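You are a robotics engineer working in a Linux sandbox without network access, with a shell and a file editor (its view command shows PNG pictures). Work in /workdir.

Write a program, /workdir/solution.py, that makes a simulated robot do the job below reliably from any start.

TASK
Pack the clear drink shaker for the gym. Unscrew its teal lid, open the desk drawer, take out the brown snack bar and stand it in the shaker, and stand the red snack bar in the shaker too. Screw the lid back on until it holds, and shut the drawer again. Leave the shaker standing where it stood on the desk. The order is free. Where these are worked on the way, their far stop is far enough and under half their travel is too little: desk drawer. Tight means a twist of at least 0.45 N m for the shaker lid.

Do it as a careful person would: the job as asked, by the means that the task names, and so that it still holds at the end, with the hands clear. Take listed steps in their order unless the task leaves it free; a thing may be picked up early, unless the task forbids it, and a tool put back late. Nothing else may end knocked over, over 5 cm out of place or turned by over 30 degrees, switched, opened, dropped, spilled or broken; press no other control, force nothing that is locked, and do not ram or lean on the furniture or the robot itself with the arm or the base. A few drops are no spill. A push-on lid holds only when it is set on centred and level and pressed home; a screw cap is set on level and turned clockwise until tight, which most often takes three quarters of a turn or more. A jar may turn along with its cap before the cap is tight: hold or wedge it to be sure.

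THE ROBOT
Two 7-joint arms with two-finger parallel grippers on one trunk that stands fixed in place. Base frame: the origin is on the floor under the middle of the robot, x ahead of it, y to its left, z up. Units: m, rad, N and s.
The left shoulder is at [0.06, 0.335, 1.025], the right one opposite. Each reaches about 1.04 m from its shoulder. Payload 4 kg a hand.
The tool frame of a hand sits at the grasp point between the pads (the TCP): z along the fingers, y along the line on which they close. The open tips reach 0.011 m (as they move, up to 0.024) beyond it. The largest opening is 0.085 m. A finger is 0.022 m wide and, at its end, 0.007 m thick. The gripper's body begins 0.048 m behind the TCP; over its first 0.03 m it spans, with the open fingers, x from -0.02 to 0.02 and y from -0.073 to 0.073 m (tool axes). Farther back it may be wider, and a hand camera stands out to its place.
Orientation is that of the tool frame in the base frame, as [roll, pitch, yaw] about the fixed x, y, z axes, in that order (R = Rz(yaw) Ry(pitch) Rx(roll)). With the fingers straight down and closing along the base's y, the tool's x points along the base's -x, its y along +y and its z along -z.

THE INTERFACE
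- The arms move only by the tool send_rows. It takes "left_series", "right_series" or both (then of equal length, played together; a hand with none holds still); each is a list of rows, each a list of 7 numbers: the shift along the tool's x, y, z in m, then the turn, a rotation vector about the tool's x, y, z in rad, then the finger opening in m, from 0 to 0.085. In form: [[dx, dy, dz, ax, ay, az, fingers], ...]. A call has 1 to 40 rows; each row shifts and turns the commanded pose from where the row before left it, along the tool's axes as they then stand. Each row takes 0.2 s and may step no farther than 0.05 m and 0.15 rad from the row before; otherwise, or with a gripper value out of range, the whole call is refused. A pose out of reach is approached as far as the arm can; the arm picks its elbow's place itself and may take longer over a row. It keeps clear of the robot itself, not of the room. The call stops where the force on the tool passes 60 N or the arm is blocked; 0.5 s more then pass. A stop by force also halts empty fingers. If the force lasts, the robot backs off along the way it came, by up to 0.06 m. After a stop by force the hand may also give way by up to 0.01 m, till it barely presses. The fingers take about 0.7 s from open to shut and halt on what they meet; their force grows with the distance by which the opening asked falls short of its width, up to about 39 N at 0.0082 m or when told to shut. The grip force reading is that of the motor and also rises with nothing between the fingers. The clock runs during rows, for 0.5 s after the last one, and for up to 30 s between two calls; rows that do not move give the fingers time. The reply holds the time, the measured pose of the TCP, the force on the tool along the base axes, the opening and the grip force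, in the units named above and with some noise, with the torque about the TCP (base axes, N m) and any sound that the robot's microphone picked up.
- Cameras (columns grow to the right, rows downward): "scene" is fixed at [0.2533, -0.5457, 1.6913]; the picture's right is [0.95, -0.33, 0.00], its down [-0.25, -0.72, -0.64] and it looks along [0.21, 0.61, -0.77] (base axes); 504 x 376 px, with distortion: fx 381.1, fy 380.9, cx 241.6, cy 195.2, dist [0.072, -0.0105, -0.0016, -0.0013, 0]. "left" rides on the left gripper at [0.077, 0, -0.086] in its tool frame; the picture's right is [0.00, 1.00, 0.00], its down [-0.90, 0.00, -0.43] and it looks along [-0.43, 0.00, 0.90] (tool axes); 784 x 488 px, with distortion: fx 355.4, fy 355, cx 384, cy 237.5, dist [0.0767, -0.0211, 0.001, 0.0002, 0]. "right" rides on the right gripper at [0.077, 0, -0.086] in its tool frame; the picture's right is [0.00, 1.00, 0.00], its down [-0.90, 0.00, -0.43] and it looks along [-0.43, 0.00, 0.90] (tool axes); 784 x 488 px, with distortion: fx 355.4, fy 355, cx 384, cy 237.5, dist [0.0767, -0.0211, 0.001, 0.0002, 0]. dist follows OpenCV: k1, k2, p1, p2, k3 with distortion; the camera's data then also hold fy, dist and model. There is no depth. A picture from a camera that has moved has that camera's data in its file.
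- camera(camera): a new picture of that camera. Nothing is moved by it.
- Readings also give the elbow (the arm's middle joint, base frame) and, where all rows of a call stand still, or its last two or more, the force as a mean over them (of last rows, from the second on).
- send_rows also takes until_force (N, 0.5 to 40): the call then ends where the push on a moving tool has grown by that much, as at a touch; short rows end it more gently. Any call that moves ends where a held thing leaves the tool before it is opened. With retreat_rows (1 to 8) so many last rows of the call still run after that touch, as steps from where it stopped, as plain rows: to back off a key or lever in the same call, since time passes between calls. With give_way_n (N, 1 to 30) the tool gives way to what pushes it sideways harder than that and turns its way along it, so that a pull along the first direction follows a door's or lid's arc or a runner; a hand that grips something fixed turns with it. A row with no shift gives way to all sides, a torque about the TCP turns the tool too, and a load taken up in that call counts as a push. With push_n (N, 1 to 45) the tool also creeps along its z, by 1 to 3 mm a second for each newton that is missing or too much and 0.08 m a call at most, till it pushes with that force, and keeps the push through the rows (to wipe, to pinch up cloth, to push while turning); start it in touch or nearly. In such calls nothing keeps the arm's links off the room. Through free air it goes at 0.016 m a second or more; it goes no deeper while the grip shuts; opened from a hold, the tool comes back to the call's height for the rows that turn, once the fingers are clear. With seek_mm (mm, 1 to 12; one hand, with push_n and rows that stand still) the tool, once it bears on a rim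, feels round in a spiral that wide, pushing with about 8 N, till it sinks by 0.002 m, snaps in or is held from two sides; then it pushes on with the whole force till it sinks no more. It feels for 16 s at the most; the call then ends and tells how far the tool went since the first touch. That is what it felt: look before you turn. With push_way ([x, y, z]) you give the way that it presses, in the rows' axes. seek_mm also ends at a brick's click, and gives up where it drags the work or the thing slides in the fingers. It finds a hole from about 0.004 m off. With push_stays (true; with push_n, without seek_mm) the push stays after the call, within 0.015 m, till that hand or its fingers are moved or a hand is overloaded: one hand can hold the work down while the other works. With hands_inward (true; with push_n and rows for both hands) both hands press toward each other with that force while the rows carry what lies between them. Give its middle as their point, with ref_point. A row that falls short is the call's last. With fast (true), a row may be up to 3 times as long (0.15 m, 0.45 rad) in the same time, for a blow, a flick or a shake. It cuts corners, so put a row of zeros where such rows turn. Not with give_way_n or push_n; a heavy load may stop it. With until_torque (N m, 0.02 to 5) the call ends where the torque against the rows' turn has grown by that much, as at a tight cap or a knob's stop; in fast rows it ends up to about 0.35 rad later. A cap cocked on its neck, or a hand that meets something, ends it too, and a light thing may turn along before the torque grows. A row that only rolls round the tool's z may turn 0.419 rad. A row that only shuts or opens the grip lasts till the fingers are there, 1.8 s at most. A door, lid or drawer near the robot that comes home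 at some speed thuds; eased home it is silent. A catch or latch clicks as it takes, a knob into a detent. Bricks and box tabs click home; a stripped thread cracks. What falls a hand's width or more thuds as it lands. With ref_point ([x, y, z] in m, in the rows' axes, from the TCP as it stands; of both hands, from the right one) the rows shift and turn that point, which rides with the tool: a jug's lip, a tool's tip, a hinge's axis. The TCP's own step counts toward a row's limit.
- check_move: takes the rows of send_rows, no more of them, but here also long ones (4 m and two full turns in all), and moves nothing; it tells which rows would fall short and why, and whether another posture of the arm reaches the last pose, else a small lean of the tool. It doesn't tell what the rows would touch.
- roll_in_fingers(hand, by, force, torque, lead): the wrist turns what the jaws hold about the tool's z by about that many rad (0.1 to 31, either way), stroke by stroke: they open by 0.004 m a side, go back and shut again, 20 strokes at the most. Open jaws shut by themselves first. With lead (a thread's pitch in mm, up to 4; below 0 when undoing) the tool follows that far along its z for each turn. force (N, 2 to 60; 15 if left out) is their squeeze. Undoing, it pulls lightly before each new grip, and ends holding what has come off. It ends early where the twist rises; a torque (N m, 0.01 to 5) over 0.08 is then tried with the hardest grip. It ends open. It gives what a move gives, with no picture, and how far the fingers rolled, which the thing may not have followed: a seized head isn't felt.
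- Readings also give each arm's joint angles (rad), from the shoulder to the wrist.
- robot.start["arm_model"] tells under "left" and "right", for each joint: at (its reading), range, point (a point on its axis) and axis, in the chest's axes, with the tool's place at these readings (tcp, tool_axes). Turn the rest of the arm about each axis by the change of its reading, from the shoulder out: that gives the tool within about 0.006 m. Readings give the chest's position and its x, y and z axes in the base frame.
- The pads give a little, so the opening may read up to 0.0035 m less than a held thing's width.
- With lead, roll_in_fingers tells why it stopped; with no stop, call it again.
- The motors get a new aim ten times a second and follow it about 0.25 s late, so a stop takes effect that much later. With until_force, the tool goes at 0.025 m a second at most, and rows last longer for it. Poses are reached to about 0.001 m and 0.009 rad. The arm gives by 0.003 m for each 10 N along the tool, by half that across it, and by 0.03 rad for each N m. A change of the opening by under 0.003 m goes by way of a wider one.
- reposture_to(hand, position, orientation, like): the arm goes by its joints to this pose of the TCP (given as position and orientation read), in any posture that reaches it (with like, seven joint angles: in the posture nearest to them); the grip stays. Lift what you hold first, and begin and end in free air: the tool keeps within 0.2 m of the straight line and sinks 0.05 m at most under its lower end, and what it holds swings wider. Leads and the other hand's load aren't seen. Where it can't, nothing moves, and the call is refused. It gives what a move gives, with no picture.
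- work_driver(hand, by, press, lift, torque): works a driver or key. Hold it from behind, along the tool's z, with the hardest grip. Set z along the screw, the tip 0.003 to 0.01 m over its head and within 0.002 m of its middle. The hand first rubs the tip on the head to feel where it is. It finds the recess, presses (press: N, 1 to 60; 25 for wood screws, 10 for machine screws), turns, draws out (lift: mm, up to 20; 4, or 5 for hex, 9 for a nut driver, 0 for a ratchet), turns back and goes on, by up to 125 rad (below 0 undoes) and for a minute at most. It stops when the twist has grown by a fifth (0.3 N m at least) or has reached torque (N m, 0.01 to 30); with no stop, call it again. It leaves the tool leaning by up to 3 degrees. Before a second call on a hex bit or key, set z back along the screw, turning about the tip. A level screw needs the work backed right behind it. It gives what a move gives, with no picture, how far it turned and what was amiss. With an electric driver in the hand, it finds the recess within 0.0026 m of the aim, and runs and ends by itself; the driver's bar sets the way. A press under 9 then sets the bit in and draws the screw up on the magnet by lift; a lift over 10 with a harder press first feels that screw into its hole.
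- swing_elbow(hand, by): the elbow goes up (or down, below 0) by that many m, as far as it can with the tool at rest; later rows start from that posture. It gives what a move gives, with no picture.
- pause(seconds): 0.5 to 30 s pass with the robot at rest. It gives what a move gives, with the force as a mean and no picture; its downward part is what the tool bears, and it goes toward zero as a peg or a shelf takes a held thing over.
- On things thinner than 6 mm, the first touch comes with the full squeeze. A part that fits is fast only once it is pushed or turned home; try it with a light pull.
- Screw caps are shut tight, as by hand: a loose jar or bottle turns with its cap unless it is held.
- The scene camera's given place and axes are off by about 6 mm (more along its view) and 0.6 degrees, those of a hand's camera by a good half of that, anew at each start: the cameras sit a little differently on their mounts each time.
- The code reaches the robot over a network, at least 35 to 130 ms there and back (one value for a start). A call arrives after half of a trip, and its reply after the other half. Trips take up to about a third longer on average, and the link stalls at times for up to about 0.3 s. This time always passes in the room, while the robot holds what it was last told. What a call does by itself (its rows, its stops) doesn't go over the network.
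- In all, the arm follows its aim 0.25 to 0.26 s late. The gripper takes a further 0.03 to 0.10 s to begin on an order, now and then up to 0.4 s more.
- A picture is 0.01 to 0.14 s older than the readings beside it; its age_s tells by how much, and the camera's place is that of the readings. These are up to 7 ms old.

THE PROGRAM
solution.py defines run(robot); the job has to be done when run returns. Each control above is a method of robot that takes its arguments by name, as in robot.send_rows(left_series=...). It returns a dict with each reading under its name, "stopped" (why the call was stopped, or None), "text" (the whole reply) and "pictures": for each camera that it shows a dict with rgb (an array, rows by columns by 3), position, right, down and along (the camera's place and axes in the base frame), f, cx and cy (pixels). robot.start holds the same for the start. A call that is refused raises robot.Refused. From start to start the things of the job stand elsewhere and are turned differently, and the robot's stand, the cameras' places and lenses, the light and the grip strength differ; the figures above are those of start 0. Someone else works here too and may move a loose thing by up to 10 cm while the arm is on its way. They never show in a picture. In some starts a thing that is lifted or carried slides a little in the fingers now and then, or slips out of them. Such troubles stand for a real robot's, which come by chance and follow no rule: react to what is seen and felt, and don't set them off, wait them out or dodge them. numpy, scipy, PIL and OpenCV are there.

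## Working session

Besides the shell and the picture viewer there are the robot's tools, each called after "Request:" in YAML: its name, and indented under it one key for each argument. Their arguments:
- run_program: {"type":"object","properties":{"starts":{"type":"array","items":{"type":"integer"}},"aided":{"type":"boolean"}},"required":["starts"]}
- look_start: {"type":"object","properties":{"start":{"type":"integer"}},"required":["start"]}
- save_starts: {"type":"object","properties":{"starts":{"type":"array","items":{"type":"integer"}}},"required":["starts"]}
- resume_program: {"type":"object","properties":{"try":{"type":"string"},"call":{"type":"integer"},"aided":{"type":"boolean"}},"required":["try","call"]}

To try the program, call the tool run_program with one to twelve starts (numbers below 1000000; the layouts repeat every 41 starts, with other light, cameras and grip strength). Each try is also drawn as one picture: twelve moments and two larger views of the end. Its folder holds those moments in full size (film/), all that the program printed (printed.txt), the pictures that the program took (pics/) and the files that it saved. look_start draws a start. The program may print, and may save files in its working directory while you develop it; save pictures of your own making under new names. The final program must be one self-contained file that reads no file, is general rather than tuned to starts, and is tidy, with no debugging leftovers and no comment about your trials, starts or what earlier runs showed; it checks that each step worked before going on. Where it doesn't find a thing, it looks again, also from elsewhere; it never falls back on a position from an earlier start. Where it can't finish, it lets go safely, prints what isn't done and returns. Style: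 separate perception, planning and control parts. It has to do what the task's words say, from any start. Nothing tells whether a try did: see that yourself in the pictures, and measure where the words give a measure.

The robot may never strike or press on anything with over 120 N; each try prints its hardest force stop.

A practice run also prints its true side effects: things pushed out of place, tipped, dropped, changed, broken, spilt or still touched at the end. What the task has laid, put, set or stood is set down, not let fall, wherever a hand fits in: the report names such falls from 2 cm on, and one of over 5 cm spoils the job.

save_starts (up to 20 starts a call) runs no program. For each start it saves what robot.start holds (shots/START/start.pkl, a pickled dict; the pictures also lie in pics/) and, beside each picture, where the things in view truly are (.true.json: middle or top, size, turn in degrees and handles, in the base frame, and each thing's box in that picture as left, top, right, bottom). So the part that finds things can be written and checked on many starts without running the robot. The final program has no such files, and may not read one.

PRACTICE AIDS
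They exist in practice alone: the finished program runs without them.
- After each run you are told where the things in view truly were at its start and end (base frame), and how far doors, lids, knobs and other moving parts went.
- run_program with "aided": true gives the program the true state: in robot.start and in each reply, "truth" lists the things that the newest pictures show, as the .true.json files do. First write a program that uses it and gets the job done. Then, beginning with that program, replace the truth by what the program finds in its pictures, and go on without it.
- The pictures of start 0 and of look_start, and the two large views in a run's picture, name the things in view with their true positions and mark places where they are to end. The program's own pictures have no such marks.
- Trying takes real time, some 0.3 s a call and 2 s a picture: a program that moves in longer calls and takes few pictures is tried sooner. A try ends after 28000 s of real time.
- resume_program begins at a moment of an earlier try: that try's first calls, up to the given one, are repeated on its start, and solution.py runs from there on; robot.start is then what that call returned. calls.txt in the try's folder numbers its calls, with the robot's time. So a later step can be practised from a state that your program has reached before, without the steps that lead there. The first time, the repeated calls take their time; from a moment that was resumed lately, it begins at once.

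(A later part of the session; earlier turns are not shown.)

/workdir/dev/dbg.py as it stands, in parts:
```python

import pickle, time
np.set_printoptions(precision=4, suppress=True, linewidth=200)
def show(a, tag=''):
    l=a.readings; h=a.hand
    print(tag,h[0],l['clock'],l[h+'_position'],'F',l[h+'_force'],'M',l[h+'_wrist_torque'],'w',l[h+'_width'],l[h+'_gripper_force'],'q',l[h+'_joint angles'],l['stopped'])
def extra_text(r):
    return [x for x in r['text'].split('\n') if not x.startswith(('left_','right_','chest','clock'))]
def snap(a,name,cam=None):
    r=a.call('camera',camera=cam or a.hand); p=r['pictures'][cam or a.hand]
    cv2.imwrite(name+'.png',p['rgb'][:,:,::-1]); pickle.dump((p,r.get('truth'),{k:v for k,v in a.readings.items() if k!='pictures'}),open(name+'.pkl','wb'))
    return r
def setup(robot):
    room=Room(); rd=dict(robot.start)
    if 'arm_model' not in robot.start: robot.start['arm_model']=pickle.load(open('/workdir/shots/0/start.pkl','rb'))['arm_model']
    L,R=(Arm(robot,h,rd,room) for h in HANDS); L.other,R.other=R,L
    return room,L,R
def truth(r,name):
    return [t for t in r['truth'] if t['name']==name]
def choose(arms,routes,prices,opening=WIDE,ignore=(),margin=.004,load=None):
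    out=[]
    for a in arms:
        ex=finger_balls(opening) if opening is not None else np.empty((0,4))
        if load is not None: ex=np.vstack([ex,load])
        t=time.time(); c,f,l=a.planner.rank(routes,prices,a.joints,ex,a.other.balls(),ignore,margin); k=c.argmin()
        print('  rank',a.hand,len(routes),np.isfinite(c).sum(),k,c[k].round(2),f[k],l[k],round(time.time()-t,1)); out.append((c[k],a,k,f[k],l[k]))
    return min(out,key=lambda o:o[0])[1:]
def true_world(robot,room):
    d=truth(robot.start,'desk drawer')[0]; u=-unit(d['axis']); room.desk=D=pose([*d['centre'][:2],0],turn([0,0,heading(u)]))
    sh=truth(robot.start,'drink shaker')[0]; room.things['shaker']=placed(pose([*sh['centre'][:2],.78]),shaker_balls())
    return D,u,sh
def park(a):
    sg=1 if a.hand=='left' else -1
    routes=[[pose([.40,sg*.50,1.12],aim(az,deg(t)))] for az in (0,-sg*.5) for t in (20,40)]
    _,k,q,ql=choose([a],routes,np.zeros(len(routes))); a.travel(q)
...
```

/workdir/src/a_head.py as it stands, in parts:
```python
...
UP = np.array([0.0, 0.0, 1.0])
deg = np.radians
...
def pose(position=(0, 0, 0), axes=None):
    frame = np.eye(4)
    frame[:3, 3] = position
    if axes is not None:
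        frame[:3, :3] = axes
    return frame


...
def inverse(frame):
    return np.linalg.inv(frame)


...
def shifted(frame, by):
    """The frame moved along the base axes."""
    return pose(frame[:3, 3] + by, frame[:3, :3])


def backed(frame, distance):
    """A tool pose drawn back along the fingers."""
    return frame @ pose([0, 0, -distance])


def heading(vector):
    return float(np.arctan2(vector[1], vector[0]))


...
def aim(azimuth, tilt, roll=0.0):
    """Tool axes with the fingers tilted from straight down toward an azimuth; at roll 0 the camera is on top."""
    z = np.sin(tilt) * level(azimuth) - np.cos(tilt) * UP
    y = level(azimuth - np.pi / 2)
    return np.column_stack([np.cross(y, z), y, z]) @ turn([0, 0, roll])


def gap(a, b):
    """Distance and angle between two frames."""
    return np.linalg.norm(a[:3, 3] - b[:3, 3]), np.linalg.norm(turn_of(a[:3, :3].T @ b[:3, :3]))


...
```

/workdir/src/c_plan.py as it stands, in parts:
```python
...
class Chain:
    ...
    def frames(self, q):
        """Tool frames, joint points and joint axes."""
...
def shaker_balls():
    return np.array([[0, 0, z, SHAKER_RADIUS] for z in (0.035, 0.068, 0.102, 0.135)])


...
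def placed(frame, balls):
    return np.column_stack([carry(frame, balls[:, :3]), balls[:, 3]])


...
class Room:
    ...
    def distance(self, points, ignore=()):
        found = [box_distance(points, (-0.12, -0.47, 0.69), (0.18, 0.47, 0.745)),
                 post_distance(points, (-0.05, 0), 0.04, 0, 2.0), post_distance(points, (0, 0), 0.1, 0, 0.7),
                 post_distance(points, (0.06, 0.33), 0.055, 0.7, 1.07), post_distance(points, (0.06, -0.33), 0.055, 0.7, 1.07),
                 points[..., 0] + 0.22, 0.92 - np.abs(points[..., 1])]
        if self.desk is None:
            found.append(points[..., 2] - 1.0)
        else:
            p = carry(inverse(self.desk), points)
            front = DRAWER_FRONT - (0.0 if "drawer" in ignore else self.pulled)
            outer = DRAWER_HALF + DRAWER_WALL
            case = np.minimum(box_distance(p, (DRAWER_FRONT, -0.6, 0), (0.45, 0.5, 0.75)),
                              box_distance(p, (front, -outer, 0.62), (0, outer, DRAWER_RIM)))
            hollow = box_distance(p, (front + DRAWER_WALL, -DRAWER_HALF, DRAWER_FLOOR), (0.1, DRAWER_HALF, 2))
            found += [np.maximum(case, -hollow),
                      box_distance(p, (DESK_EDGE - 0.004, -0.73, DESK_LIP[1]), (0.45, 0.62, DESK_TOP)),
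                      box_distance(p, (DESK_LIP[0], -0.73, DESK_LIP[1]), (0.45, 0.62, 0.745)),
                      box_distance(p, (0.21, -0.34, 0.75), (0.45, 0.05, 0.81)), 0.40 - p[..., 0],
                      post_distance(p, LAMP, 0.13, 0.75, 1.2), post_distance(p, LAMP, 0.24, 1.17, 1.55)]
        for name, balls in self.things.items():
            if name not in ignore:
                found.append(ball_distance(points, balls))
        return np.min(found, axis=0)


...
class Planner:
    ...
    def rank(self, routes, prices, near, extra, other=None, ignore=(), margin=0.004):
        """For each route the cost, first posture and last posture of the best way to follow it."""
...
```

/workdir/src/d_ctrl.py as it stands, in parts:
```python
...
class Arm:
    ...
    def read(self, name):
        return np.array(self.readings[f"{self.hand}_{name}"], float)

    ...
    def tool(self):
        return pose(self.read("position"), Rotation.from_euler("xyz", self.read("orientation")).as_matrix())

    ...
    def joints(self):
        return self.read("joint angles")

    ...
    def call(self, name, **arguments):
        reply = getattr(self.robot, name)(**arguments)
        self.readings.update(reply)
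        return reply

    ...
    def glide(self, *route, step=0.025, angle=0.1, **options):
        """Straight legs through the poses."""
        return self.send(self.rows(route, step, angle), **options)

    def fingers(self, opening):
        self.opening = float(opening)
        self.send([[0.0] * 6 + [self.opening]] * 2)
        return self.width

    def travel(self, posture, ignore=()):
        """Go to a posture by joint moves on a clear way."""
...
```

Request:
run_program:
  starts: [0,1,3,10,13,14,20,9]
  aided: true

```text
start 0: the program ran to its end; ended at 75 s after 35 calls; force stops 0; side effects: none; picture: runs/009_start0/film.png
truly, at the start (base frame, m): drink shaker middle [0.837, 0.203, 0.864], turned 36.0 degrees; desk drawer middle [0.795, 0.059, 0.661], slid to 0.0 (shut 0.0, open 0.3); snack bar middle [0.667, 0.094, 0.79], turned 70.0 degrees
truly, at the end (base frame, m): drink shaker middle [0.837, 0.203, 0.864], turned 36.0 degrees; desk drawer middle [0.495, 0.059, 0.661], slid to 0.3 (shut 0.0, open 0.3); snack bar middle [0.644, -0.182, 0.656], turned -169.0 degrees; snack bar middle [0.667, 0.094, 0.79], turned 70.0 degrees; notebook middle [0.5, 0.2, 0.652], turned 90.0 degrees; pen middle [0.48, -0.212, 0.651], turned 10.0 degrees
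truly, parts that move: desk drawer slides from 0 (shut) to 300 (open) mm: 0 at the start, 0 to 300 on the way, 300 at the end
5972  1.0333  2.0334] 0.5
  rank right 40 10 12 1.8 [0.8005 1.2607 0.001  2.0773 2.1259 1.1626 1.528 ] [ 0.9372  1.3801 -0.1189  2.2345  2.0072  1.3498  1.2957] 0.4
(60, 0, -90)
 l 29.5 [0.6044, -0.1848, 0.6681] F [-0.7, -0.3, -0.3] M [-0.01, -0.02, 0.01] w 0.0257 0.0 q [1.1, 1.422, 0.044, 1.154, 1.641, 0.852, 2.229] stopped in row 3 (left hand): the force on the tool changed by as much as was asked; the commanded pose now lies on the row's line, as far along as the tool got
stopped in row 3 (left hand): the force on the tool changed by as much as was asked; the commanded pose now lies on the row's line, as far along as the tool got
 l 30.8 [0.6041, -0.1851, 0.6672] F [-3.2, 0.0, -0.5] M [-0.09, 0.09, -0.27] w 0.0119 39.2 q [1.098, 1.422, 0.042, 1.152, 1.639, 0.85, 2.239] None
 l 33.6 [0.482, -0.1852, 0.6672] F [8.2, -2.6, -1.4] M [0.16, -0.02, -0.19] w 0.0121 38.6 q [1.288, 1.372, 0.01, 1.36, 1.6, 0.983, 2.047] None
  rank left 4 4 2 0.34 [-0.7315  0.0438  0.0019  1.6361 -0.3368  1.3543  1.2884] [-0.7315  0.0438  0.0019  1.6361 -0.3368  1.3543  1.2884] 0.0
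  rank left 40 34 10 0.45 [ 0.6764  0.9231 -0.0001  1.2687  0.0001  0.9498  0.8941] [ 0.9175  0.7153  0.0201  1.7572 -0.0212  0.6694  0.6848] 0.7
  rank right 40 30 11 0.39 [ 0.5578  0.833  -0.0002  1.4785  0.0001  0.8301  1.0127] [ 0.7978  0.6281  0.0256  1.9723 -0.0293  0.5416  0.8188] 0.7
(-0.1, 0, -90)
 r 57.4 [0.5199, -0.0423, 0.7263] F [-0.2, -0.4, -0.6] M [0.01, -0.01, 0.02] w 0.0505 0.0 q [0.543, 0.932, -0.019, 1.506, 0.017, 0.698, 1.0] None
None
 r 58.7 [0.5247, -0.0425, 0.7271] F [5.6, 0.0, -0.3] M [0.1, 0.05, 0.18] w 0.0259 38.9 q [0.539, 0.932, -0.017, 1.501, 0.019, 0.695, 1.004] None
 r 61.9 [0.3758, -0.0425, 0.7274] F [7.8, -1.6, -0.4] M [0.09, -0.18, 0.06] w 0.0259 39.3 q [0.749, 0.777, 0.016, 1.951, -0.019, 0.394, 0.848] None
 r 64.3 [0.3465, -0.0426, 0.7274] F [14.4, -3.7, -3.9] M [0.12, 0.1, 0.56] w 0.0259 39.0 q [0.806, 0.756, 0.023, 2.023, -0.026, 0.344, 0.803] None
None
  rank right 9 9 3 0.29 [ 1.0964  0.4858  0.0016  2.0777 -1.8103 -0.4115  1.1829] [ 1.0964  0.4858  0.0016  2.0777 -1.8103 -0.4115  1.1829] 0.0
T drink shaker [0.042 0.144 0.864] [0.082, 0.082, 0.168] 36.0 None
T desk drawer [-0.3    0.     0.661] None 0.0 0.3
T snack bar [-0.151 -0.241  0.656] [0.125, 0.034, 0.021] -169.0 None
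T snack bar [-0.128  0.035  0.79 ] [0.125, 0.034, 0.021] 70.0 None
T notebook [-0.295  0.141  0.652] [0.155, 0.21, 0.013] 90.0 None
T pen [-0.315 -0.271  0.651] [0.142, 0.012, 0.01] 10.0 None

start 1: the program ran to its end; ended at 69 s after 32 calls; force stops 0; side effects: none; picture: runs/009_start1/film.png
truly, at the start (base frame, m): drink shaker middle [0.995, -0.027, 0.864], turned -72.0 degrees; desk drawer middle [0.895, -0.241, 0.661], slid to 0.0 (shut 0.0, open 0.3); snack bar middle [0.859, -0.173, 0.79], turned 100.0 degrees
truly, at the end (base frame, m): drink shaker middle [0.995, -0.027, 0.864], turned -72.0 degrees; desk drawer middle [0.595, -0.241, 0.661], slid to 0.3 (shut 0.0, open 0.3); snack bar middle [0.761, -0.297, 0.656], turned 37.0 degrees; snack bar middle [0.859, -0.173, 0.79], turned 100.0 degrees; notebook middle [0.6, -0.1, 0.652], turned 90.0 degrees; pen middle [0.668, -0.38, 0.651], turned 10.0 degrees
truly, parts that move: desk drawer slides from 0 (shut) to 300 (open) mm: 0 at the start, 0 to 300 on the way, 300 at the end
0.0018  1.6357 -0.3368  1.3537  1.2886] [-0.7314  0.0447  0.0018  1.6357 -0.3368  1.3537  1.2886] 0.0
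  rank right 4 4 2 0.23 [ 1.088  -0.3279  1.4593  1.6641  0.0562  1.2918  0.8924] [ 1.088  -0.3279  1.4593  1.6641  0.0562  1.2918  0.8924] 0.0
  rank left 40 0 0 inf [0. 0. 0. 0. 0. 0. 0.] [0. 0. 0. 0. 0. 0. 0.] 0.0
  rank right 40 36 24 1.22 [-0.6894  1.39    0.0007  1.7974 -2.1868  1.2609  1.516 ] [-0.7916  1.4527  0.0802  1.999  -2.1039  1.4559  1.7135] 0.7
(70, -15, 90)
 r 27.1 [0.7037, -0.4898, 0.6639] F [-1.0, 0.9, 0.5] M [-0.03, -0.02, 0.02] w 0.026 0.1 q [-0.604, 1.442, -0.024, 1.646, -2.253, 1.183, 1.45] None
None
 r 28.6 [0.7043, -0.4889, 0.6644] F [-0.5, -0.5, -0.1] M [0.1, 0.02, -0.07] w 0.0116 39.4 q [-0.602, 1.44, -0.026, 1.649, -2.258, 1.182, 1.45] None
 r 31.4 [0.5788, -0.4889, 0.6643] F [8.9, 0.6, -0.4] M [0.03, -0.01, -0.29] w 0.012 38.3 q [-0.735, 1.466, 0.061, 1.946, -2.166, 1.438, 1.679] None
  rank right 4 4 3 0.18 [-1.0155  0.026   0.0018  1.8306 -0.7245  1.3193  1.7178] [-1.0155  0.026   0.0018  1.8306 -0.7245  1.3193  1.7178] 0.0
  rank left 40 12 30 0.56 [ 0.5828  1.1198 -0.      0.8175  0.0002  1.2043  0.9881] [ 0.7599  0.8249  0.0043  1.4979 -0.0042  0.8188  0.8168] 0.3
  rank right 40 38 1 0.41 [-0.2321  0.8926 -0.0003  1.3404  0.0002  0.9086  1.8025] [-0.3399  0.633  -0.0185  1.9632  0.021   0.5456  1.8778] 0.8
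(-0.22, 0, -90)
 r 50.5 [0.6204, -0.4607, 0.7261] F [-0.5, -0.1, 0.0] M [0.0, 0.02, 0.03] w 0.0505 0.0 q [-0.239, 0.993, -0.019, 1.347, 0.028, 0.81, 1.782] None
None
 r 52.0 [0.6215, -0.4607, 0.7266] F [2.5, 0.6, 0.4] M [0.0, 0.28, -0.06] w 0.0261 38.9 q [-0.239, 0.991, -0.019, 1.351, 0.028, 0.801, 1.78] None
 r 55.2 [0.4769, -0.4607, 0.7267] F [7.2, 2.6, 0.5] M [-0.09, -0.34, -0.12] w 0.0261 39.0 q [-0.335, 0.792, -0.042, 1.911, 0.075, 0.428, 1.81] None
 r 57.7 [0.4466, -0.4606, 0.7269] F [16.9, 1.9, -0.5] M [0.13, -0.14, -0.14] w 0.0261 38.8 q [-0.363, 0.763, -0.047, 2.011, 0.089, 0.356, 1.817] None
None
  rank right 9 5 6 0.94 [-0.1817  0.6092 -0.9533  2.2464 -1.5497 -0.9542  0.8812] [-0.1817  0.6092 -0.9533  2.2464 -1.5497 -0.9542  0.8812] 0.0
T drink shaker [0.1   0.214 0.864] [0.082, 0.082, 0.168] -72.0 None
T desk drawer [-0.3    0.     0.661] None 0.0 0.3
T snack bar [-0.134 -0.056  0.656] [0.125, 0.034, 0.021] 37.0 None
T snack bar [-0.036  0.068  0.79 ] [0.125, 0.034, 0.021] 100.0 None
T notebook [-0.295  0.141  0.652] [0.155, 0.21, 0.013] 90.0 None
T pen [-0.227 -0.139  0.651] [0.142, 0.012, 0.01] 10.0 None

start 3: the program ran to its end; ended at 69 s after 34 calls; force stops 0; side effects: none; picture: runs/009_start3/film.png
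truly, at the start (base frame, m): drink shaker middle [0.559, 0.229, 0.864], turned 19.0 degrees; desk drawer middle [0.732, 0.179, 0.661], slid to 0.0 (shut 0.0, open 0.3); snack bar middle [0.78, 0.245, 0.79], turned 20.0 degrees; shaker lid middle [0.559, 0.229, 0.941], turned 19.0 degrees
truly, at the end (base frame, m): drink shaker middle [0.559, 0.229, 0.864], turned 19.0 degrees; desk drawer middle [0.52, -0.033, 0.661], slid to 0.3 (shut 0.0, open 0.3); snack bar middle [0.561, -0.203, 0.656], turned 120.0 degrees; snack bar middle [0.78, 0.245, 0.79], turned 20.0 degrees; notebook middle [0.424, 0.071, 0.652], turned 135.0 degrees; pen middle [0.682, -0.067, 0.651], turned 55.0 degrees; shaker lid middle [0.559, 0.229, 0.941], turned 19.0 degrees
truly, parts that move: desk drawer slides from 0 (shut) to 300 (open) mm: 0 at the start, 0 to 300 on the way, 300 at the end
4 4 2 0.18 [-0.7312  0.0449  0.0019  1.6359 -0.3369  1.3532  1.2884] [-0.7312  0.0449  0.0019  1.6359 -0.3369  1.3532  1.2884] 0.0
  rank left 40 2 19 2.32 [0.9362 1.5158 0.0002 0.8406 1.5261 0.9566 2.1903] [ 1.0649  1.679  -0.0878  0.4652  1.4074  1.1259  2.41  ] 0.1
  rank right 40 36 20 0.75 [-0.0964  1.3893  0.0006  1.5867 -2.2042  1.1203  1.4285] [-0.2259  1.4075  0.0722  1.7501 -2.1103  1.2908  1.5461] 0.7
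(70, 0, 90)
 r 24.6 [0.7688, -0.1291, 0.6651] F [0.2, 0.0, -0.4] M [0.0, -0.01, 0.0] w 0.026 0.0 q [-0.026, 1.454, -0.028, 1.417, -2.243, 1.019, 1.368] None
None
 r 25.9 [0.7688, -0.129, 0.6652] F [0.0, 0.6, -0.1] M [0.18, 0.12, 0.04] w 0.0122 34.3 q [-0.026, 1.452, -0.028, 1.417, -2.243, 1.018, 1.367] None
 r 28.7 [0.6821, -0.2155, 0.6651] F [4.8, 5.2, 0.5] M [0.0, 0.0, -0.21] w 0.0122 34.9 q [-0.19, 1.429, 0.04, 1.681, -2.142, 1.244, 1.52] None
  rank right 4 4 3 0.2 [-1.0153  0.0262  0.002   1.8305 -0.7245  1.319   1.7178] [-1.0153  0.0262  0.002   1.8305 -0.7245  1.319   1.7178] 0.0
  rank left 40 24 20 0.42 [ 0.6079  0.8281 -0.0003  1.4916  0.0001  0.8219  0.1771] [ 0.9462  0.8224  0.0366  1.5043 -0.0369  0.8156 -0.1107] 1.2
  rank right 40 37 21 0.44 [ 0.667   0.8717 -0.0001  1.3895  0.0001  0.8803  1.689 ] [ 0.6073  0.6122 -0.0126  2.0161  0.0148  0.5133  1.7256] 1.5
(0.05, 0, 90)
 l 50.0 [0.5024, 0.0212, 0.7259] F [-0.7, 0.5, 0.0] M [-0.01, 0.02, -0.04] w 0.0502 0.0 q [0.611, 0.932, 0.005, 1.506, -0.003, 0.707, 0.178] None
None
 l 51.4 [0.5054, 0.0241, 0.7262] F [3.2, 4.2, 0.9] M [0.07, -0.07, -0.04] w 0.0257 34.6 q [0.609, 0.932, 0.009, 1.506, 0.0, 0.705, 0.178] None
 l 54.6 [0.4027, -0.0786, 0.7263] F [2.3, 8.8, 3.4] M [0.27, -0.13, 0.06] w 0.0257 34.2 q [0.897, 0.923, 0.035, 1.529, -0.026, 0.698, -0.073] None
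 l 57.0 [0.3799, -0.1018, 0.7262] F [7.5, 10.6, 2.9] M [0.47, 0.06, -0.19] w 0.0257 34.8 q [0.962, 0.93, 0.042, 1.51, -0.031, 0.714, -0.131] None
None
  rank left 9 9 6 0.36 [ 1.1468  0.8028  0.0001  1.3917  0.7085  1.0784 -1.9707] [ 1.1468  0.8028  0.0001  1.3917  0.7085  1.0784 -1.9707] 0.0
T drink shaker [-0.087  0.158  0.864] [0.082, 0.082, 0.168] -26.0 None
T desk drawer [-0.3    0.     0.661] None -45.0 0.3
T snack bar [-0.391 -0.149  0.656] [0.125, 0.034, 0.021] 75.0 None
T snack bar [0.081 0.013 0.79 ] [0.125, 0.034, 0.021] -25.0 None
T notebook [-0.294  0.141  0.652] [0.155, 0.21, 0.013] 90.0 None
T pen [-0.209 -0.139  0.651] [0.142, 0.012, 0.01] 10.0 None
T shaker lid [-0.087  0.158  0.941] [0.076, 0.075, 0.02] -26.0 None

start 10: the program ran to its end; ended at 74 s after 36 calls; force stops 1, the hardest at 66 N; side effects: desk drawer is still touched; picture: runs/009_start10/film.png
truly, at the start (base frame, m): drink shaker middle [0.694, 0.39, 0.864], turned -121.0 degrees; desk drawer middle [0.662, 0.25, 0.661], slid to 0.0 (shut 0.0, open 0.3); snack bar middle [0.841, 0.192, 0.79], turned -15.0 degrees
truly, at the end (base frame, m): drink shaker middle [0.694, 0.39, 0.864], turned -121.0 degrees; desk drawer middle [0.503, 0.092, 0.661], slid to 0.2237 (shut 0.0, open 0.3); snack bar middle [0.728, 0.05, 0.656], turned -81.0 degrees; snack bar middle [0.841, 0.192, 0.79], turned -15.0 degrees; pen middle [0.608, -0.034, 0.651], turned 55.0 degrees; notebook middle [0.407, 0.195, 0.652], turned 135.0 degrees
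truly, parts that move: desk drawer slides from 0 (shut) to 300 (open) mm: 0 at the start, 0 to 223.9 on the way, 223.7 at the end
7324] 0.6
(70, 0, 90)
 r 31.2 [0.6999, -0.0574, 0.6652] F [-0.1, -0.7, -0.1] M [0.02, -0.02, -0.01] w 0.0261 0.1 q [0.122, 1.429, -0.042, 1.641, -2.478, 1.14, 1.557] None
None
 r 32.5 [0.6992, -0.0586, 0.6648] F [-1.7, -0.6, -0.6] M [-0.03, 0.04, -0.3] w 0.0121 38.8 q [0.122, 1.431, -0.04, 1.644, -2.482, 1.147, 1.564] None
 r 35.3 [0.6125, -0.1453, 0.6648] F [4.0, 6.9, 0.1] M [0.04, 0.04, -0.39] w 0.0121 38.8 q [-0.026, 1.45, 0.049, 1.916, -2.347, 1.421, 1.702] None
  rank right 4 4 3 0.23 [-1.0153  0.0266  0.002   1.8293 -0.7245  1.3198  1.7173] [-1.0153  0.0266  0.002   1.8293 -0.7245  1.3198  1.7173] 0.0
  rank left 40 28 20 0.31 [ 0.5666  0.6746 -0.0003  1.8575  0.0003  0.6094  0.2182] [ 0.9993  0.6683  0.0651  1.8724 -0.071   0.603  -0.1043] 0.6
  rank right 40 38 11 0.45 [ 0.5796  0.8879 -0.0002  1.3507  0.0001  0.903   1.7763] [ 0.4824  0.6278 -0.0173  1.9752  0.0197  0.5388  1.8429] 0.8
(0.05, 0, 90)
 l 55.9 [0.4316, 0.0914, 0.7248] F [0.1, -0.9, -0.6] M [0.01, 0.02, -0.01] w 0.0503 0.2 q [0.552, 0.805, -0.021, 1.883, 0.028, 0.45, 0.201] None
None
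 l 57.2 [0.4349, 0.0942, 0.7255] F [4.2, 4.0, 2.1] M [-0.2, 0.22, -0.2] w 0.026 38.9 q [0.55, 0.805, -0.014, 1.876, 0.03, 0.461, 0.199] None
 l 60.5 [0.3624, 0.0218, 0.7244] F [0.5, 1.1, 0.1] M [0.16, -0.1, -0.23] w 0.026 38.6 q [0.897, 0.796, 0.086, 1.916, 0.01, 0.433, -0.063] stopped in row 13 (left hand): the force on the tool passed its limit at 66 N (the readings are from after the stop); the commanded pose is now the measured one
 l 61.6 [0.3625, 0.0219, 0.7244] F [1.3, 0.9, 0.1] M [-0.42, 0.38, -0.15] w 0.026 38.9 q [0.89, 0.796, 0.08, 1.918, 0.01, 0.429, -0.058] stopped in row 3 (left hand): the force on the tool changed by as much as was asked; the commanded pose now lies on the row's line, as far along as the tool got
stopped in row 3 (left hand): the force on the tool changed by as much as was asked; the commanded pose now lies on the row's line, as far along as the tool got
  rank left 9 9 6 0.32 [ 1.2212  0.6379  0.0004  1.7488  0.763   0.9729 -2.17  ] [ 1.2212  0.6379  0.0004  1.7488  0.763   0.9729 -2.17  ] 0.0
T drink shaker [0.122 0.076 0.864] [0.082, 0.082, 0.168] -166.0 None
T desk drawer [-0.224  0.001  0.661] None -45.0 0.2237
T snack bar [-0.095 -0.188  0.656] [0.125, 0.034, 0.021] -126.0 None
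T snack bar [ 0.086 -0.168  0.79 ] [0.125, 0.034, 0.021] -60.0 None
T pen [-0.239 -0.163  0.651] [0.142, 0.012, 0.01] 10.0 None
T notebook [-0.219  0.141  0.652] [0.155, 0.21, 0.013] 90.0 None

start 13: the program ran to its end; ended at 77 s after 38 calls; force stops 0; side effects: none; picture: runs/009_start13/film.png
truly, at the start (base frame, m): drink shaker middle [0.647, 0.298, 0.864], turned 9.0 degrees; desk drawer middle [0.745, 0.009, 0.661], slid to 0.0 (shut 0.0, open 0.3); snack bar middle [0.87, -0.229, 0.79], turned 17.0 degrees; shaker lid middle [0.647, 0.298, 0.941], turned 9.0 degrees
truly, at the end (base frame, m): drink shaker middle [0.647, 0.298, 0.864], turned 9.0 degrees; desk drawer middle [0.445, 0.009, 0.661], slid to 0.3 (shut 0.0, open 0.3); snack bar middle [0.398, -0.173, 0.656], turned -3.0 degrees; snack bar middle [0.87, -0.229, 0.79], turned 17.0 degrees; notebook middle [0.45, 0.15, 0.652], turned 90.0 degrees; pen middle [0.43, -0.229, 0.651], turned 10.0 degrees; shaker lid middle [0.647, 0.298, 0.941], turned 9.0 degrees
truly, parts that move: desk drawer slides from 0 (shut) to 300 (open) mm: 0 at the start, 0 to 300 on the way, 300 at the end
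.2888] 0.0
  rank right 4 4 2 0.2 [-0.7313  0.0448  0.0018  1.6362 -0.3368  1.3531  1.2888] [-0.7313  0.0448  0.0018  1.6362 -0.3368  1.3531  1.2888] 0.0
  rank left 40 8 11 1.96 [1.2692 1.3685 0.0002 1.1655 1.481  0.9794 2.2872] [ 1.4159  1.3786 -0.0403  1.2393  1.4311  1.0851  2.1716] 0.3
  rank right 40 4 2 3.4 [0.7327 1.179  0.0009 2.2839 2.2459 1.1144 1.4579] [ 0.885   1.3759 -0.1509  2.4476  2.1086  1.3622  1.1634] 0.2
(60, 0, -90)
 l 27.4 [0.5541, -0.2348, 0.6676] F [-1.0, 0.9, 0.2] M [0.02, -0.01, -0.04] w 0.0263 0.0 q [1.201, 1.457, 0.026, 1.03, 1.482, 0.922, 2.358] None
None
 l 28.8 [0.554, -0.2346, 0.6671] F [0.8, -0.6, 0.5] M [0.26, 0.01, 0.18] w 0.0117 36.6 q [1.201, 1.457, 0.026, 1.03, 1.484, 0.922, 2.36] None
 l 31.5 [0.4329, -0.2345, 0.6671] F [7.9, -3.1, 0.6] M [-0.07, -0.01, -0.24] w 0.0118 36.7 q [1.388, 1.412, 0.002, 1.201, 1.44, 1.038, 2.187] None
  rank left 4 4 2 0.35 [-0.7314  0.0449  0.0019  1.6362 -0.337   1.3531  1.2888] [-0.7314  0.0449  0.0019  1.6362 -0.337   1.3531  1.2888] 0.0
  rank left 40 28 10 0.46 [ 0.7957  0.9173 -0.0001  1.2838  0.      0.9405  0.775 ] [ 1.0639  0.7369  0.0231  1.7072 -0.0243  0.6978  0.5426] 0.7
  rank right 40 30 21 0.43 [ 0.7562  0.8738 -0.0002  1.3847  0.0002  0.883   0.8146] [ 1.0323  0.6956  0.0269  1.807  -0.0289  0.6393  0.5826] 0.6
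(0.05, 0, -90)
 r 54.9 [0.4701, 0.0583, 0.7251] F [0.3, 0.5, 0.0] M [0.03, -0.01, 0.0] w 0.0501 0.1 q [0.744, 0.97, -0.023, 1.414, 0.03, 0.754, 0.791] None
None
 r 56.2 [0.4756, 0.0586, 0.7269] F [7.1, 0.6, 1.2] M [0.11, 0.15, 0.12] w 0.026 36.6 q [0.747, 0.97, -0.016, 1.403, 0.035, 0.757, 0.787] None
 r 59.4 [0.3266, 0.0584, 0.7268] F [8.4, 0.9, -3.7] M [0.23, -0.12, 0.26] w 0.026 36.6 q [0.977, 0.829, 0.002, 1.791, 0.03, 0.51, 0.567] None
 r 61.8 [0.2964, 0.0585, 0.7271] F [16.1, 1.0, -5.1] M [-0.13, -0.16, 0.15] w 0.026 36.4 q [1.038, 0.81, 0.007, 1.847, 0.026, 0.475, 0.515] None
None
  rank right 9 8 6 0.32 [ 1.2809  0.5601  0.0004  1.9186  0.8232  0.8955 -2.2356] [ 1.2809  0.5601  0.0004  1.9186  0.8232  0.8955 -2.2356] 0.0
T drink shaker [-0.098  0.289  0.864] [0.082, 0.082, 0.168] 9.0 None
T desk drawer [-0.3    0.     0.661] None 0.0 0.3
T snack bar [-0.347 -0.182  0.656] [0.125, 0.034, 0.021] -3.0 None
T snack bar [ 0.125 -0.238  0.79 ] [0.125, 0.034, 0.021] 17.0 None
T notebook [-0.295  0.141  0.652] [0.155, 0.21, 0.013] 90.0 None
T pen [-0.315 -0.238  0.651] [0.142, 0.012, 0.01] 10.0 None
T shaker lid [-0.098  0.289  0.941] [0.076, 0.075, 0.02] 9.0 None

start 14: the program ran to its end; ended at 77 s after 36 calls; force stops 0; side effects: none; picture: runs/009_start14/film.png
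truly, at the start (base frame, m): drink shaker middle [0.972, 0.185, 0.864], turned 34.0 degrees; desk drawer middle [0.945, 0.109, 0.661], slid to 0.0 (shut 0.0, open 0.3); snack bar middle [0.837, -0.073, 0.79], turned 141.0 degrees
truly, at the end (base frame, m): drink shaker middle [0.972, 0.185, 0.864], turned 34.0 degrees; desk drawer middle [0.645, 0.109, 0.661], slid to 0.3 (shut 0.0, open 0.3); snack bar middle [0.665, 0.08, 0.656], turned -49.0 degrees; snack bar middle [0.837, -0.073, 0.79], turned 141.0 degrees; notebook middle [0.65, 0.25, 0.652], turned 90.0 degrees; pen middle [0.748, -0.03, 0.651], turned 10.0 degrees; shaker lid middle [0.972, 0.185, 0.941], turned 34.0 degrees
truly, parts that move: desk drawer slides from 0 (shut) to 300 (open) mm: 0 at the start, 0 to 300 on the way, 300 at the end
099  1.379   0.0013  1.8116 -0.5012 -1.2641  1.5447] [ 0.5992  1.451  -0.0669  2.0197 -0.5922 -1.5309  1.4378] 0.4
(70, 0, -90)
 r 28.5 [0.7535, -0.1353, 0.6635] F [-0.6, 0.1, 0.3] M [-0.02, -0.01, -0.01] w 0.0256 0.1 q [0.508, 1.436, 0.084, 1.611, -0.494, -1.101, 1.545] None
None
 r 30.0 [0.7538, -0.1351, 0.6647] F [0.3, 0.5, 1.8] M [0.27, -0.04, 0.14] w 0.0117 34.2 q [0.508, 1.435, 0.082, 1.613, -0.492, -1.103, 1.543] None
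 r 32.9 [0.628, -0.1349, 0.6646] F [7.8, 1.5, -0.1] M [0.17, -0.13, 0.1] w 0.0117 33.6 q [0.618, 1.457, 0.007, 1.941, -0.581, -1.438, 1.412] None
  rank right 4 4 1 0.31 [-0.879  -0.1988  0.0039  2.0278 -0.6618  0.9393  1.1815] [-0.879  -0.1988  0.0039  2.0278 -0.6618  0.9393  1.1815] 0.0
  rank left 40 30 30 0.43 [ 0.0322  0.9649 -0.0001  1.1728  0.      1.0037  1.5386] [ 0.0403  0.6727 -0.0064  1.8628  0.0069  0.606   1.5199] 1.0
  rank right 40 18 1 0.55 [0.3422 1.054  0.     0.9681 0.0001 1.1195 1.2285] [ 0.4595  0.7479  0.0017  1.6797 -0.0017  0.7139  1.1138] 0.3
(0.2, 0, 90)
 l 57.0 [0.67, 0.3101, 0.7264] F [-0.2, -0.8, 0.4] M [0.02, 0.05, 0.0] w 0.0502 0.0 q [0.01, 1.056, -0.038, 1.19, 0.038, 0.897, 1.515] None
None
 l 58.4 [0.6713, 0.3102, 0.7264] F [2.9, -0.1, 0.5] M [0.03, -0.25, -0.02] w 0.0257 34.0 q [0.01, 1.056, -0.038, 1.19, 0.04, 0.895, 1.515] None
 l 61.6 [0.5277, 0.3103, 0.7264] F [8.9, -0.2, 0.6] M [0.08, -0.4, -0.11] w 0.0257 33.9 q [0.017, 0.827, -0.033, 1.801, 0.045, 0.499, 1.491] None
 l 64.4 [0.4966, 0.3098, 0.7265] F [1.9, 2.4, 0.8] M [0.04, -0.25, -0.15] w 0.0257 33.9 q [0.017, 0.792, -0.035, 1.909, 0.056, 0.428, 1.478] stopped in row 9 (left hand): the force on the tool changed by as much as was asked; the commanded pose now lies on the row's line, as far along as the tool got
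stopped in row 9 (left hand): the force on the tool changed by as much as was asked; the commanded pose now lies on the row's line, as far along as the tool got
  rank left 9 9 0 0.29 [ 0.6218  0.5015  0.0015  2.045  -1.7859 -0.3476  1.2693] [ 0.6218  0.5015  0.0015  2.045  -1.7859 -0.3476  1.2693] 0.0
T drink shaker [0.027 0.076 0.864] [0.082, 0.082, 0.168] 34.0 None
T desk drawer [-0.3    0.     0.661] None 0.0 0.3
T snack bar [-0.28  -0.029  0.656] [0.125, 0.034, 0.021] -49.0 None
T snack bar [-0.108 -0.182  0.79 ] [0.125, 0.034, 0.021] 141.0 None
T notebook [-0.295  0.141  0.652] [0.155, 0.21, 0.013] 90.0 None
T pen [-0.197 -0.139  0.651] [0.142, 0.012, 0.01] 10.0 None
T shaker lid [0.027 0.076 0.941] [0.076, 0.075, 0.02] 34.0 None

start 20: the program ran to its end; ended at 74 s after 35 calls; force stops 0; side effects: none; picture: runs/009_start20/film.png
truly, at the start (base frame, m): drink shaker middle [0.506, 0.764, 0.864], turned 84.0 degrees; desk drawer middle [0.591, 0.603, 0.661], slid to 0.0 (shut 0.0, open 0.3); snack bar middle [0.7, 0.697, 0.79], turned 133.0 degrees
truly, at the end (base frame, m): drink shaker middle [0.506, 0.764, 0.864], turned 84.0 degrees; desk drawer middle [0.417, 0.43, 0.661], slid to 0.2455 (shut 0.0, open 0.3); snack bar middle [0.561, 0.383, 0.656], turned 135.0 degrees; snack bar middle [0.7, 0.697, 0.79], turned 133.0 degrees; pen middle [0.483, 0.299, 0.651], turned 55.0 degrees; notebook middle [0.321, 0.533, 0.652], turned 135.0 degrees
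truly, parts that move: desk drawer slides from 0 (shut) to 300 (open) mm: 0 at the start, 0 to 245.7 on the way, 245.5 at the end
0.7136 1.3801 0.0009 1.7145 1.6257 1.2179 1.6207] [ 0.864   1.4162 -0.104   1.676   1.4667  1.329   1.6123] 0.5
  rank right 40 32 21 0.85 [ 0.8636  1.406   0.0004  1.4674 -0.0897 -0.9545  1.5956] [ 0.8744  1.4088 -0.0101  1.7761 -0.0928 -1.2658  1.577 ] 0.6
(70, 0, -90)
 l 33.1 [0.6278, 0.2958, 0.6649] F [0.4, 0.0, 0.8] M [0.01, -0.02, -0.05] w 0.026 0.1 q [0.627, 1.426, 0.061, 1.655, 1.71, 1.148, 1.634] None
None
 l 34.5 [0.6276, 0.2957, 0.6651] F [-1.0, 0.2, 0.8] M [-0.16, -0.21, -0.31] w 0.0118 39.3 q [0.628, 1.426, 0.061, 1.655, 1.71, 1.15, 1.632] None
 l 37.3 [0.5396, 0.2075, 0.6649] F [4.3, 6.9, 1.8] M [0.3, 0.13, 0.06] w 0.012 39.5 q [0.831, 1.436, -0.059, 1.663, 1.497, 1.293, 1.614] None
  rank left 4 4 2 0.27 [-0.731   0.045   0.0019  1.6362 -0.3369  1.3529  1.2885] [-0.731   0.045   0.0019  1.6362 -0.3369  1.3529  1.2885] 0.0
  rank left 40 18 0 0.34 [ 0.1518  0.759  -0.0001  1.6555  0.0002  0.7272  0.6334] [ 0.5162  0.6447  0.0471  1.9332 -0.0528  0.5649  0.3515] 0.4
  rank right 40 0 0 inf [0. 0. 0. 0. 0. 0. 0.] [0. 0. 0. 0. 0. 0. 0.] 0.0
(-0.22, 0, 90)
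 l 55.9 [0.5522, 0.253, 0.7258] F [-0.7, 0.5, -0.8] M [-0.04, 0.02, 0.02] w 0.0505 0.0 q [0.157, 0.873, 0.007, 1.672, -0.009, 0.6, 0.642] None
None
 l 57.3 [0.5543, 0.2552, 0.7265] F [1.4, 2.3, 0.3] M [0.2, -0.3, 0.16] w 0.0259 40.0 q [0.157, 0.871, 0.01, 1.672, -0.007, 0.597, 0.642] None
 l 60.5 [0.4679, 0.1691, 0.726] F [31.8, 30.7, -1.8] M [0.2, -0.54, -0.6] w 0.0259 39.6 q [0.44, 0.789, 0.063, 1.925, -0.03, 0.4, 0.412] None
 l 61.7 [0.4679, 0.1691, 0.7258] F [0.8, 0.8, 0.2] M [0.14, -0.24, 0.0] w 0.0259 39.6 q [0.461, 0.787, 0.079, 1.932, -0.021, 0.389, 0.398] stopped in row 3 (left hand): the force on the tool changed by as much as was asked; the commanded pose now lies on the row's line, as far along as the tool got
stopped in row 3 (left hand): the force on the tool changed by as much as was asked; the commanded pose now lies on the row's line, as far along as the tool got
  rank left 9 3 5 2.09 [ 0.4948  0.7781 -0.7562  2.3958 -2.1168 -1.4446 -0.1936] [ 0.4948  0.7781 -0.7562  2.3958 -2.1168 -1.4446 -0.1936] 0.0
T drink shaker [0.054 0.174 0.864] [0.082, 0.082, 0.168] 39.0 None
T desk drawer [-0.245  0.001  0.661] None -45.0 0.2455
T snack bar [-0.177 -0.134  0.656] [0.125, 0.034, 0.021] 90.0 None
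T snack bar [ 0.144 -0.011  0.79 ] [0.125, 0.034, 0.021] 88.0 None
T pen [-0.291 -0.139  0.651] [0.142, 0.012, 0.01] 10.0 None
T notebook [-0.24   0.141  0.652] [0.155, 0.21, 0.013] 90.0 None

start 9: the program ran to its end; ended at 75 s after 37 calls; force stops 0; side effects: none; picture: runs/009_start9/film.png
truly, at the start (base frame, m): drink shaker middle [0.854, -0.093, 0.864], turned -124.0 degrees; desk drawer middle [0.845, 0.059, 0.661], slid to 0.0 (shut 0.0, open 0.3); snack bar middle [0.924, 0.071, 0.79], turned 9.0 degrees
truly, at the end (base frame, m): drink shaker middle [0.854, -0.093, 0.864], turned -124.0 degrees; desk drawer middle [0.545, 0.059, 0.661], slid to 0.3 (shut 0.0, open 0.3); snack bar middle [0.488, -0.049, 0.656], turned -79.0 degrees; snack bar middle [0.924, 0.071, 0.79], turned 9.0 degrees; notebook middle [0.55, 0.2, 0.652], turned 90.0 degrees; pen middle [0.646, -0.08, 0.651], turned 10.0 degrees; shaker lid middle [0.854, -0.093, 0.941], turned -124.0 degrees
truly, parts that move: desk drawer slides from 0 (shut) to 300 (open) mm: 0 at the start, 0 to 300 on the way, 300 at the end
.2484 0.0008 1.9657 2.1688 1.106  1.6504] [ 0.8197  1.3438 -0.0928  2.1584  2.097   1.3136  1.4205] 0.3
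(60, 0, -90)
 l 28.0 [0.6542, -0.1855, 0.6657] F [-1.6, -0.6, 0.1] M [0.02, -0.01, -0.01] w 0.0255 0.2 q [1.019, 1.461, 0.033, 1.025, 1.63, 0.799, 2.351] None
None
 l 29.4 [0.6556, -0.1854, 0.6663] F [2.5, -2.1, 1.0] M [0.12, -0.04, -0.05] w 0.0116 39.5 q [1.018, 1.464, 0.031, 1.014, 1.62, 0.806, 2.365] None
 l 32.1 [0.5287, -0.1856, 0.6663] F [7.9, -5.2, -1.1] M [0.17, -0.01, -0.03] w 0.0116 39.8 q [1.201, 1.384, 0.007, 1.297, 1.642, 0.937, 2.112] None
  rank left 4 4 2 0.34 [-0.7316  0.0449  0.0018  1.636  -0.337   1.3534  1.2889] [-0.7316  0.0449  0.0018  1.636  -0.337   1.3534  1.2889] 0.0
  rank left 40 34 20 0.38 [ 0.4058  0.8565 -0.0003  1.4249  0.0002  0.8603  1.1646] [ 0.5841  0.6242  0.0167  1.9844 -0.0192  0.5332  1.0168] 0.7
  rank right 40 30 11 0.43 [ 0.513   0.9146 -0.0002  1.29    0.0001  0.937   1.0577] [ 0.7119  0.6804  0.016   1.8444 -0.0175  0.617   0.8857] 0.6
(0.05, 0, 90)
 l 55.8 [0.5698, 0.1082, 0.7257] F [-1.1, 0.1, 0.3] M [0.02, 0.02, 0.04] w 0.0504 0.0 q [0.394, 0.956, -0.024, 1.443, 0.028, 0.742, 1.143] None
None
 l 57.2 [0.5701, 0.1083, 0.7258] F [2.9, 0.2, 0.3] M [0.04, 0.34, -0.04] w 0.0259 40.1 q [0.394, 0.956, -0.024, 1.445, 0.028, 0.74, 1.143] None
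 l 60.3 [0.4258, 0.1086, 0.726] F [9.3, 0.1, 0.3] M [-0.3, -0.1, -0.14] w 0.0259 39.9 q [0.531, 0.782, -0.017, 1.946, 0.037, 0.398, 0.995] None
 l 63.0 [0.3968, 0.1089, 0.7261] F [1.0, 0.4, -0.1] M [0.05, -0.31, 0.02] w 0.0259 39.7 q [0.574, 0.759, -0.012, 2.028, 0.037, 0.34, 0.955] stopped in row 9 (left hand): the force on the tool changed by as much as was asked; the commanded pose now lies on the row's line, as far along as the tool got
stopped in row 9 (left hand): the force on the tool changed by as much as was asked; the commanded pose now lies on the row's line, as far along as the tool got
  rank left 9 8 3 0.3 [ 0.9876  0.5295  0.0007  1.9858 -2.1594 -0.7345  1.0165] [ 0.9876  0.5295  0.0007  1.9858 -2.1594 -0.7345  1.0165] 0.0
T drink shaker [ 0.009 -0.152  0.864] [0.082, 0.082, 0.168] -124.0 None
T desk drawer [-0.3    0.     0.661] None 0.0 0.3
T snack bar [-0.357 -0.108  0.656] [0.125, 0.034, 0.021] -79.0 None
T snack bar [0.079 0.012 0.79 ] [0.125, 0.034, 0.021] 9.0 None
T notebook [-0.295  0.141  0.652] [0.155, 0.21, 0.013] 90.0 None
T pen [-0.199 -0.139  0.651] [0.142, 0.012, 0.01] 10.0 None
T shaker lid [ 0.009 -0.152  0.941] [0.076, 0.075, 0.02] -124.0 None
```

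```bash
cd /workdir/src && python3 - <<'E'
s=open('../dev/dbg.py').read()
s=s.replace("import pickle, time\n","import pickle, time, builtins\n_log=open('log.txt','a')\ndef print(*a,**k): builtins.print(*a,file=_log,flush=True)\n")
s=s.replace("l['stopped'])","(l['stopped'] or '')[:90])")
open('../dev/dbg.py','w').write(s)
s=open('c_plan.py').read()
s=s.replace("(-0.12, -0.47, 0.69), (0.18, 0.47, 0.745)","(-0.12, -0.465, 0.69), (0.168, 0.465, 0.745)")
open('c_plan.py','w').write(s)
E
cat > ../dev/e3.py <<'E'
def settle(a,T):
    for i in range(3):
        a.glide(T)
        if gap(a.tool,T)[0]<.0005: break
    print('  settle',i,np.round(gap(a.tool,T),4))
def take_shaker(room,L,R,c,arms=None):
    best=[]
    for a in arms or (L,R):
        sg=1 if a.hand=='left' else -1
        az0=heading(c-a.chain.shoulder); routes=[];pr=[]
        for d,waz in itertools.product(range(-60,61,10),(50,65,80)):
            G=pose([*c[:2],.855],aim(az0+deg(d),deg(87)))@pose([0,0,-.002])
            W=pose([.55,0,.885],aim(-sg*deg(waz),deg(87)))
            routes.append([shifted(backed(G,.09),.02*UP),backed(G,.06),G,shifted(G,.03*UP),W]); pr.append(abs(d)/200)
        cc,f,l=a.planner.rank(routes,pr,a.joints,np.empty((0,4)),None,('shaker',)); k=cc.argmin(); best.append((cc[k],a,routes[k],f[k])); print(a.hand,cc[k],k,f[k],l[k])
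    _,a,rt,q=min(best,key=lambda b:b[0])
    a.travel(q); settle(a,rt[1]); r=snap(a,'g1'); print(truth(r,'drink shaker'))
    a.glide(rt[2],until_force=4,step=.005); show(a,'in'); snap(a,'g2')
    a.fingers(0); show(a,'shut'); r=snap(a,'g3'); print(truth(r,'drink shaker'))
    inhand=inverse(a.tool)@pose([*truth(r,'drink shaker')[0]['centre'][:2],.78])
    del room.things['shaker']; a.load=placed(inhand,shaker_balls())
    r=a.glide(rt[3],step=.008); show(a,'up'); print(extra_text(r)); r=a.glide(rt[4],step=.02); show(a,'work'); print(extra_text(r)); r=snap(a,'g4'); print(truth(r,'drink shaker'))
    return a,inhand,rt
def run(robot):
    room,L,R=setup(robot); D,u,sh=true_world(robot,room); park(L); park(R)
    a,inhand,rt=take_shaker(room,L,R,np.array(sh['centre'])); b=a.other
    S=a.tool@inhand; routes=[]
    for az in range(0,360,30):
        G=S@pose([0,0,.167],aim(deg(az),0)); routes.append([backed(G,.07),G])
    a.load=np.empty((0,4))
    _,k,q,ql=choose([b],routes,np.zeros(12),None); rb=routes[k]; a.load=placed(inhand,shaker_balls())
    b.travel(q); settle(b,rb[0]); snap(b,'l1'); b.glide(rb[1],until_force=5,step=.006); show(b); show(a)
    b.fingers(0); show(b,'shut'); show(a); snap(a,'l2a'); snap(b,'l2b'); snap(b,'l2s','scene')
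    print('axis7',b.chain.frames(b.joints[None])[2][0][6],b.tool[:3,2])
    for i in range(10):
        r=b.call('roll_in_fingers',hand=b.hand,by=-1.0,force=40,lead=-3); show(b,'roll'); show(a); print(extra_text(r)); print(truth(r,'shaker lid'))
        r=snap(a,'r%d'%i); print(truth(r,'shaker lid'))
        if b.width<.079: break
    b.opening=0.; b.glide(backed(b.tool,.04),step=.005,until_force=15); show(b); snap(a,'l3a'); r=snap(b,'l3b'); snap(b,'l3s','scene'); print(r['truth'])
E
cat a_head.py c_plan.py d_ctrl.py ../dev/dbg.py ../dev/e3.py > ../solution.py
```

```text
(no output)
```

Request:
run_program:
  starts: [0]
  aided: true

```text
start 0: the program ran to its end; ended at 181 s after 54 calls; force stops 0; side effects: shaker was pushed out of place; shaker is still touched; shaker/cap is still touched; picture: runs/010_start0/film.png
truly, at the start (base frame, m): drink shaker middle [0.837, 0.203, 0.864], turned 36.0 degrees; desk drawer middle [0.795, 0.059, 0.661], slid to 0.0 (shut 0.0, open 0.3); snack bar middle [0.667, 0.094, 0.79], turned 70.0 degrees
truly, at the end (base frame, m): drink shaker middle [0.553, -0.004, 0.894], turned -5.0 degrees; desk drawer middle [0.795, 0.059, 0.661], slid to 0.0 (shut 0.0, open 0.3); snack bar middle [0.667, 0.094, 0.79], turned 70.0 degrees; shaker lid middle [0.554, -0.004, 1.013], turned -151.0 degrees
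truly, parts that move: desk drawer slides from 0 (shut) to 300 (open) mm: 0 at the start, 0 to 0 on the way, 0 at the end; laptop lid turns from 0 (shut) to 125 (open) degrees: -0 at the start, -0 to -0 on the way, -0 at the end
```

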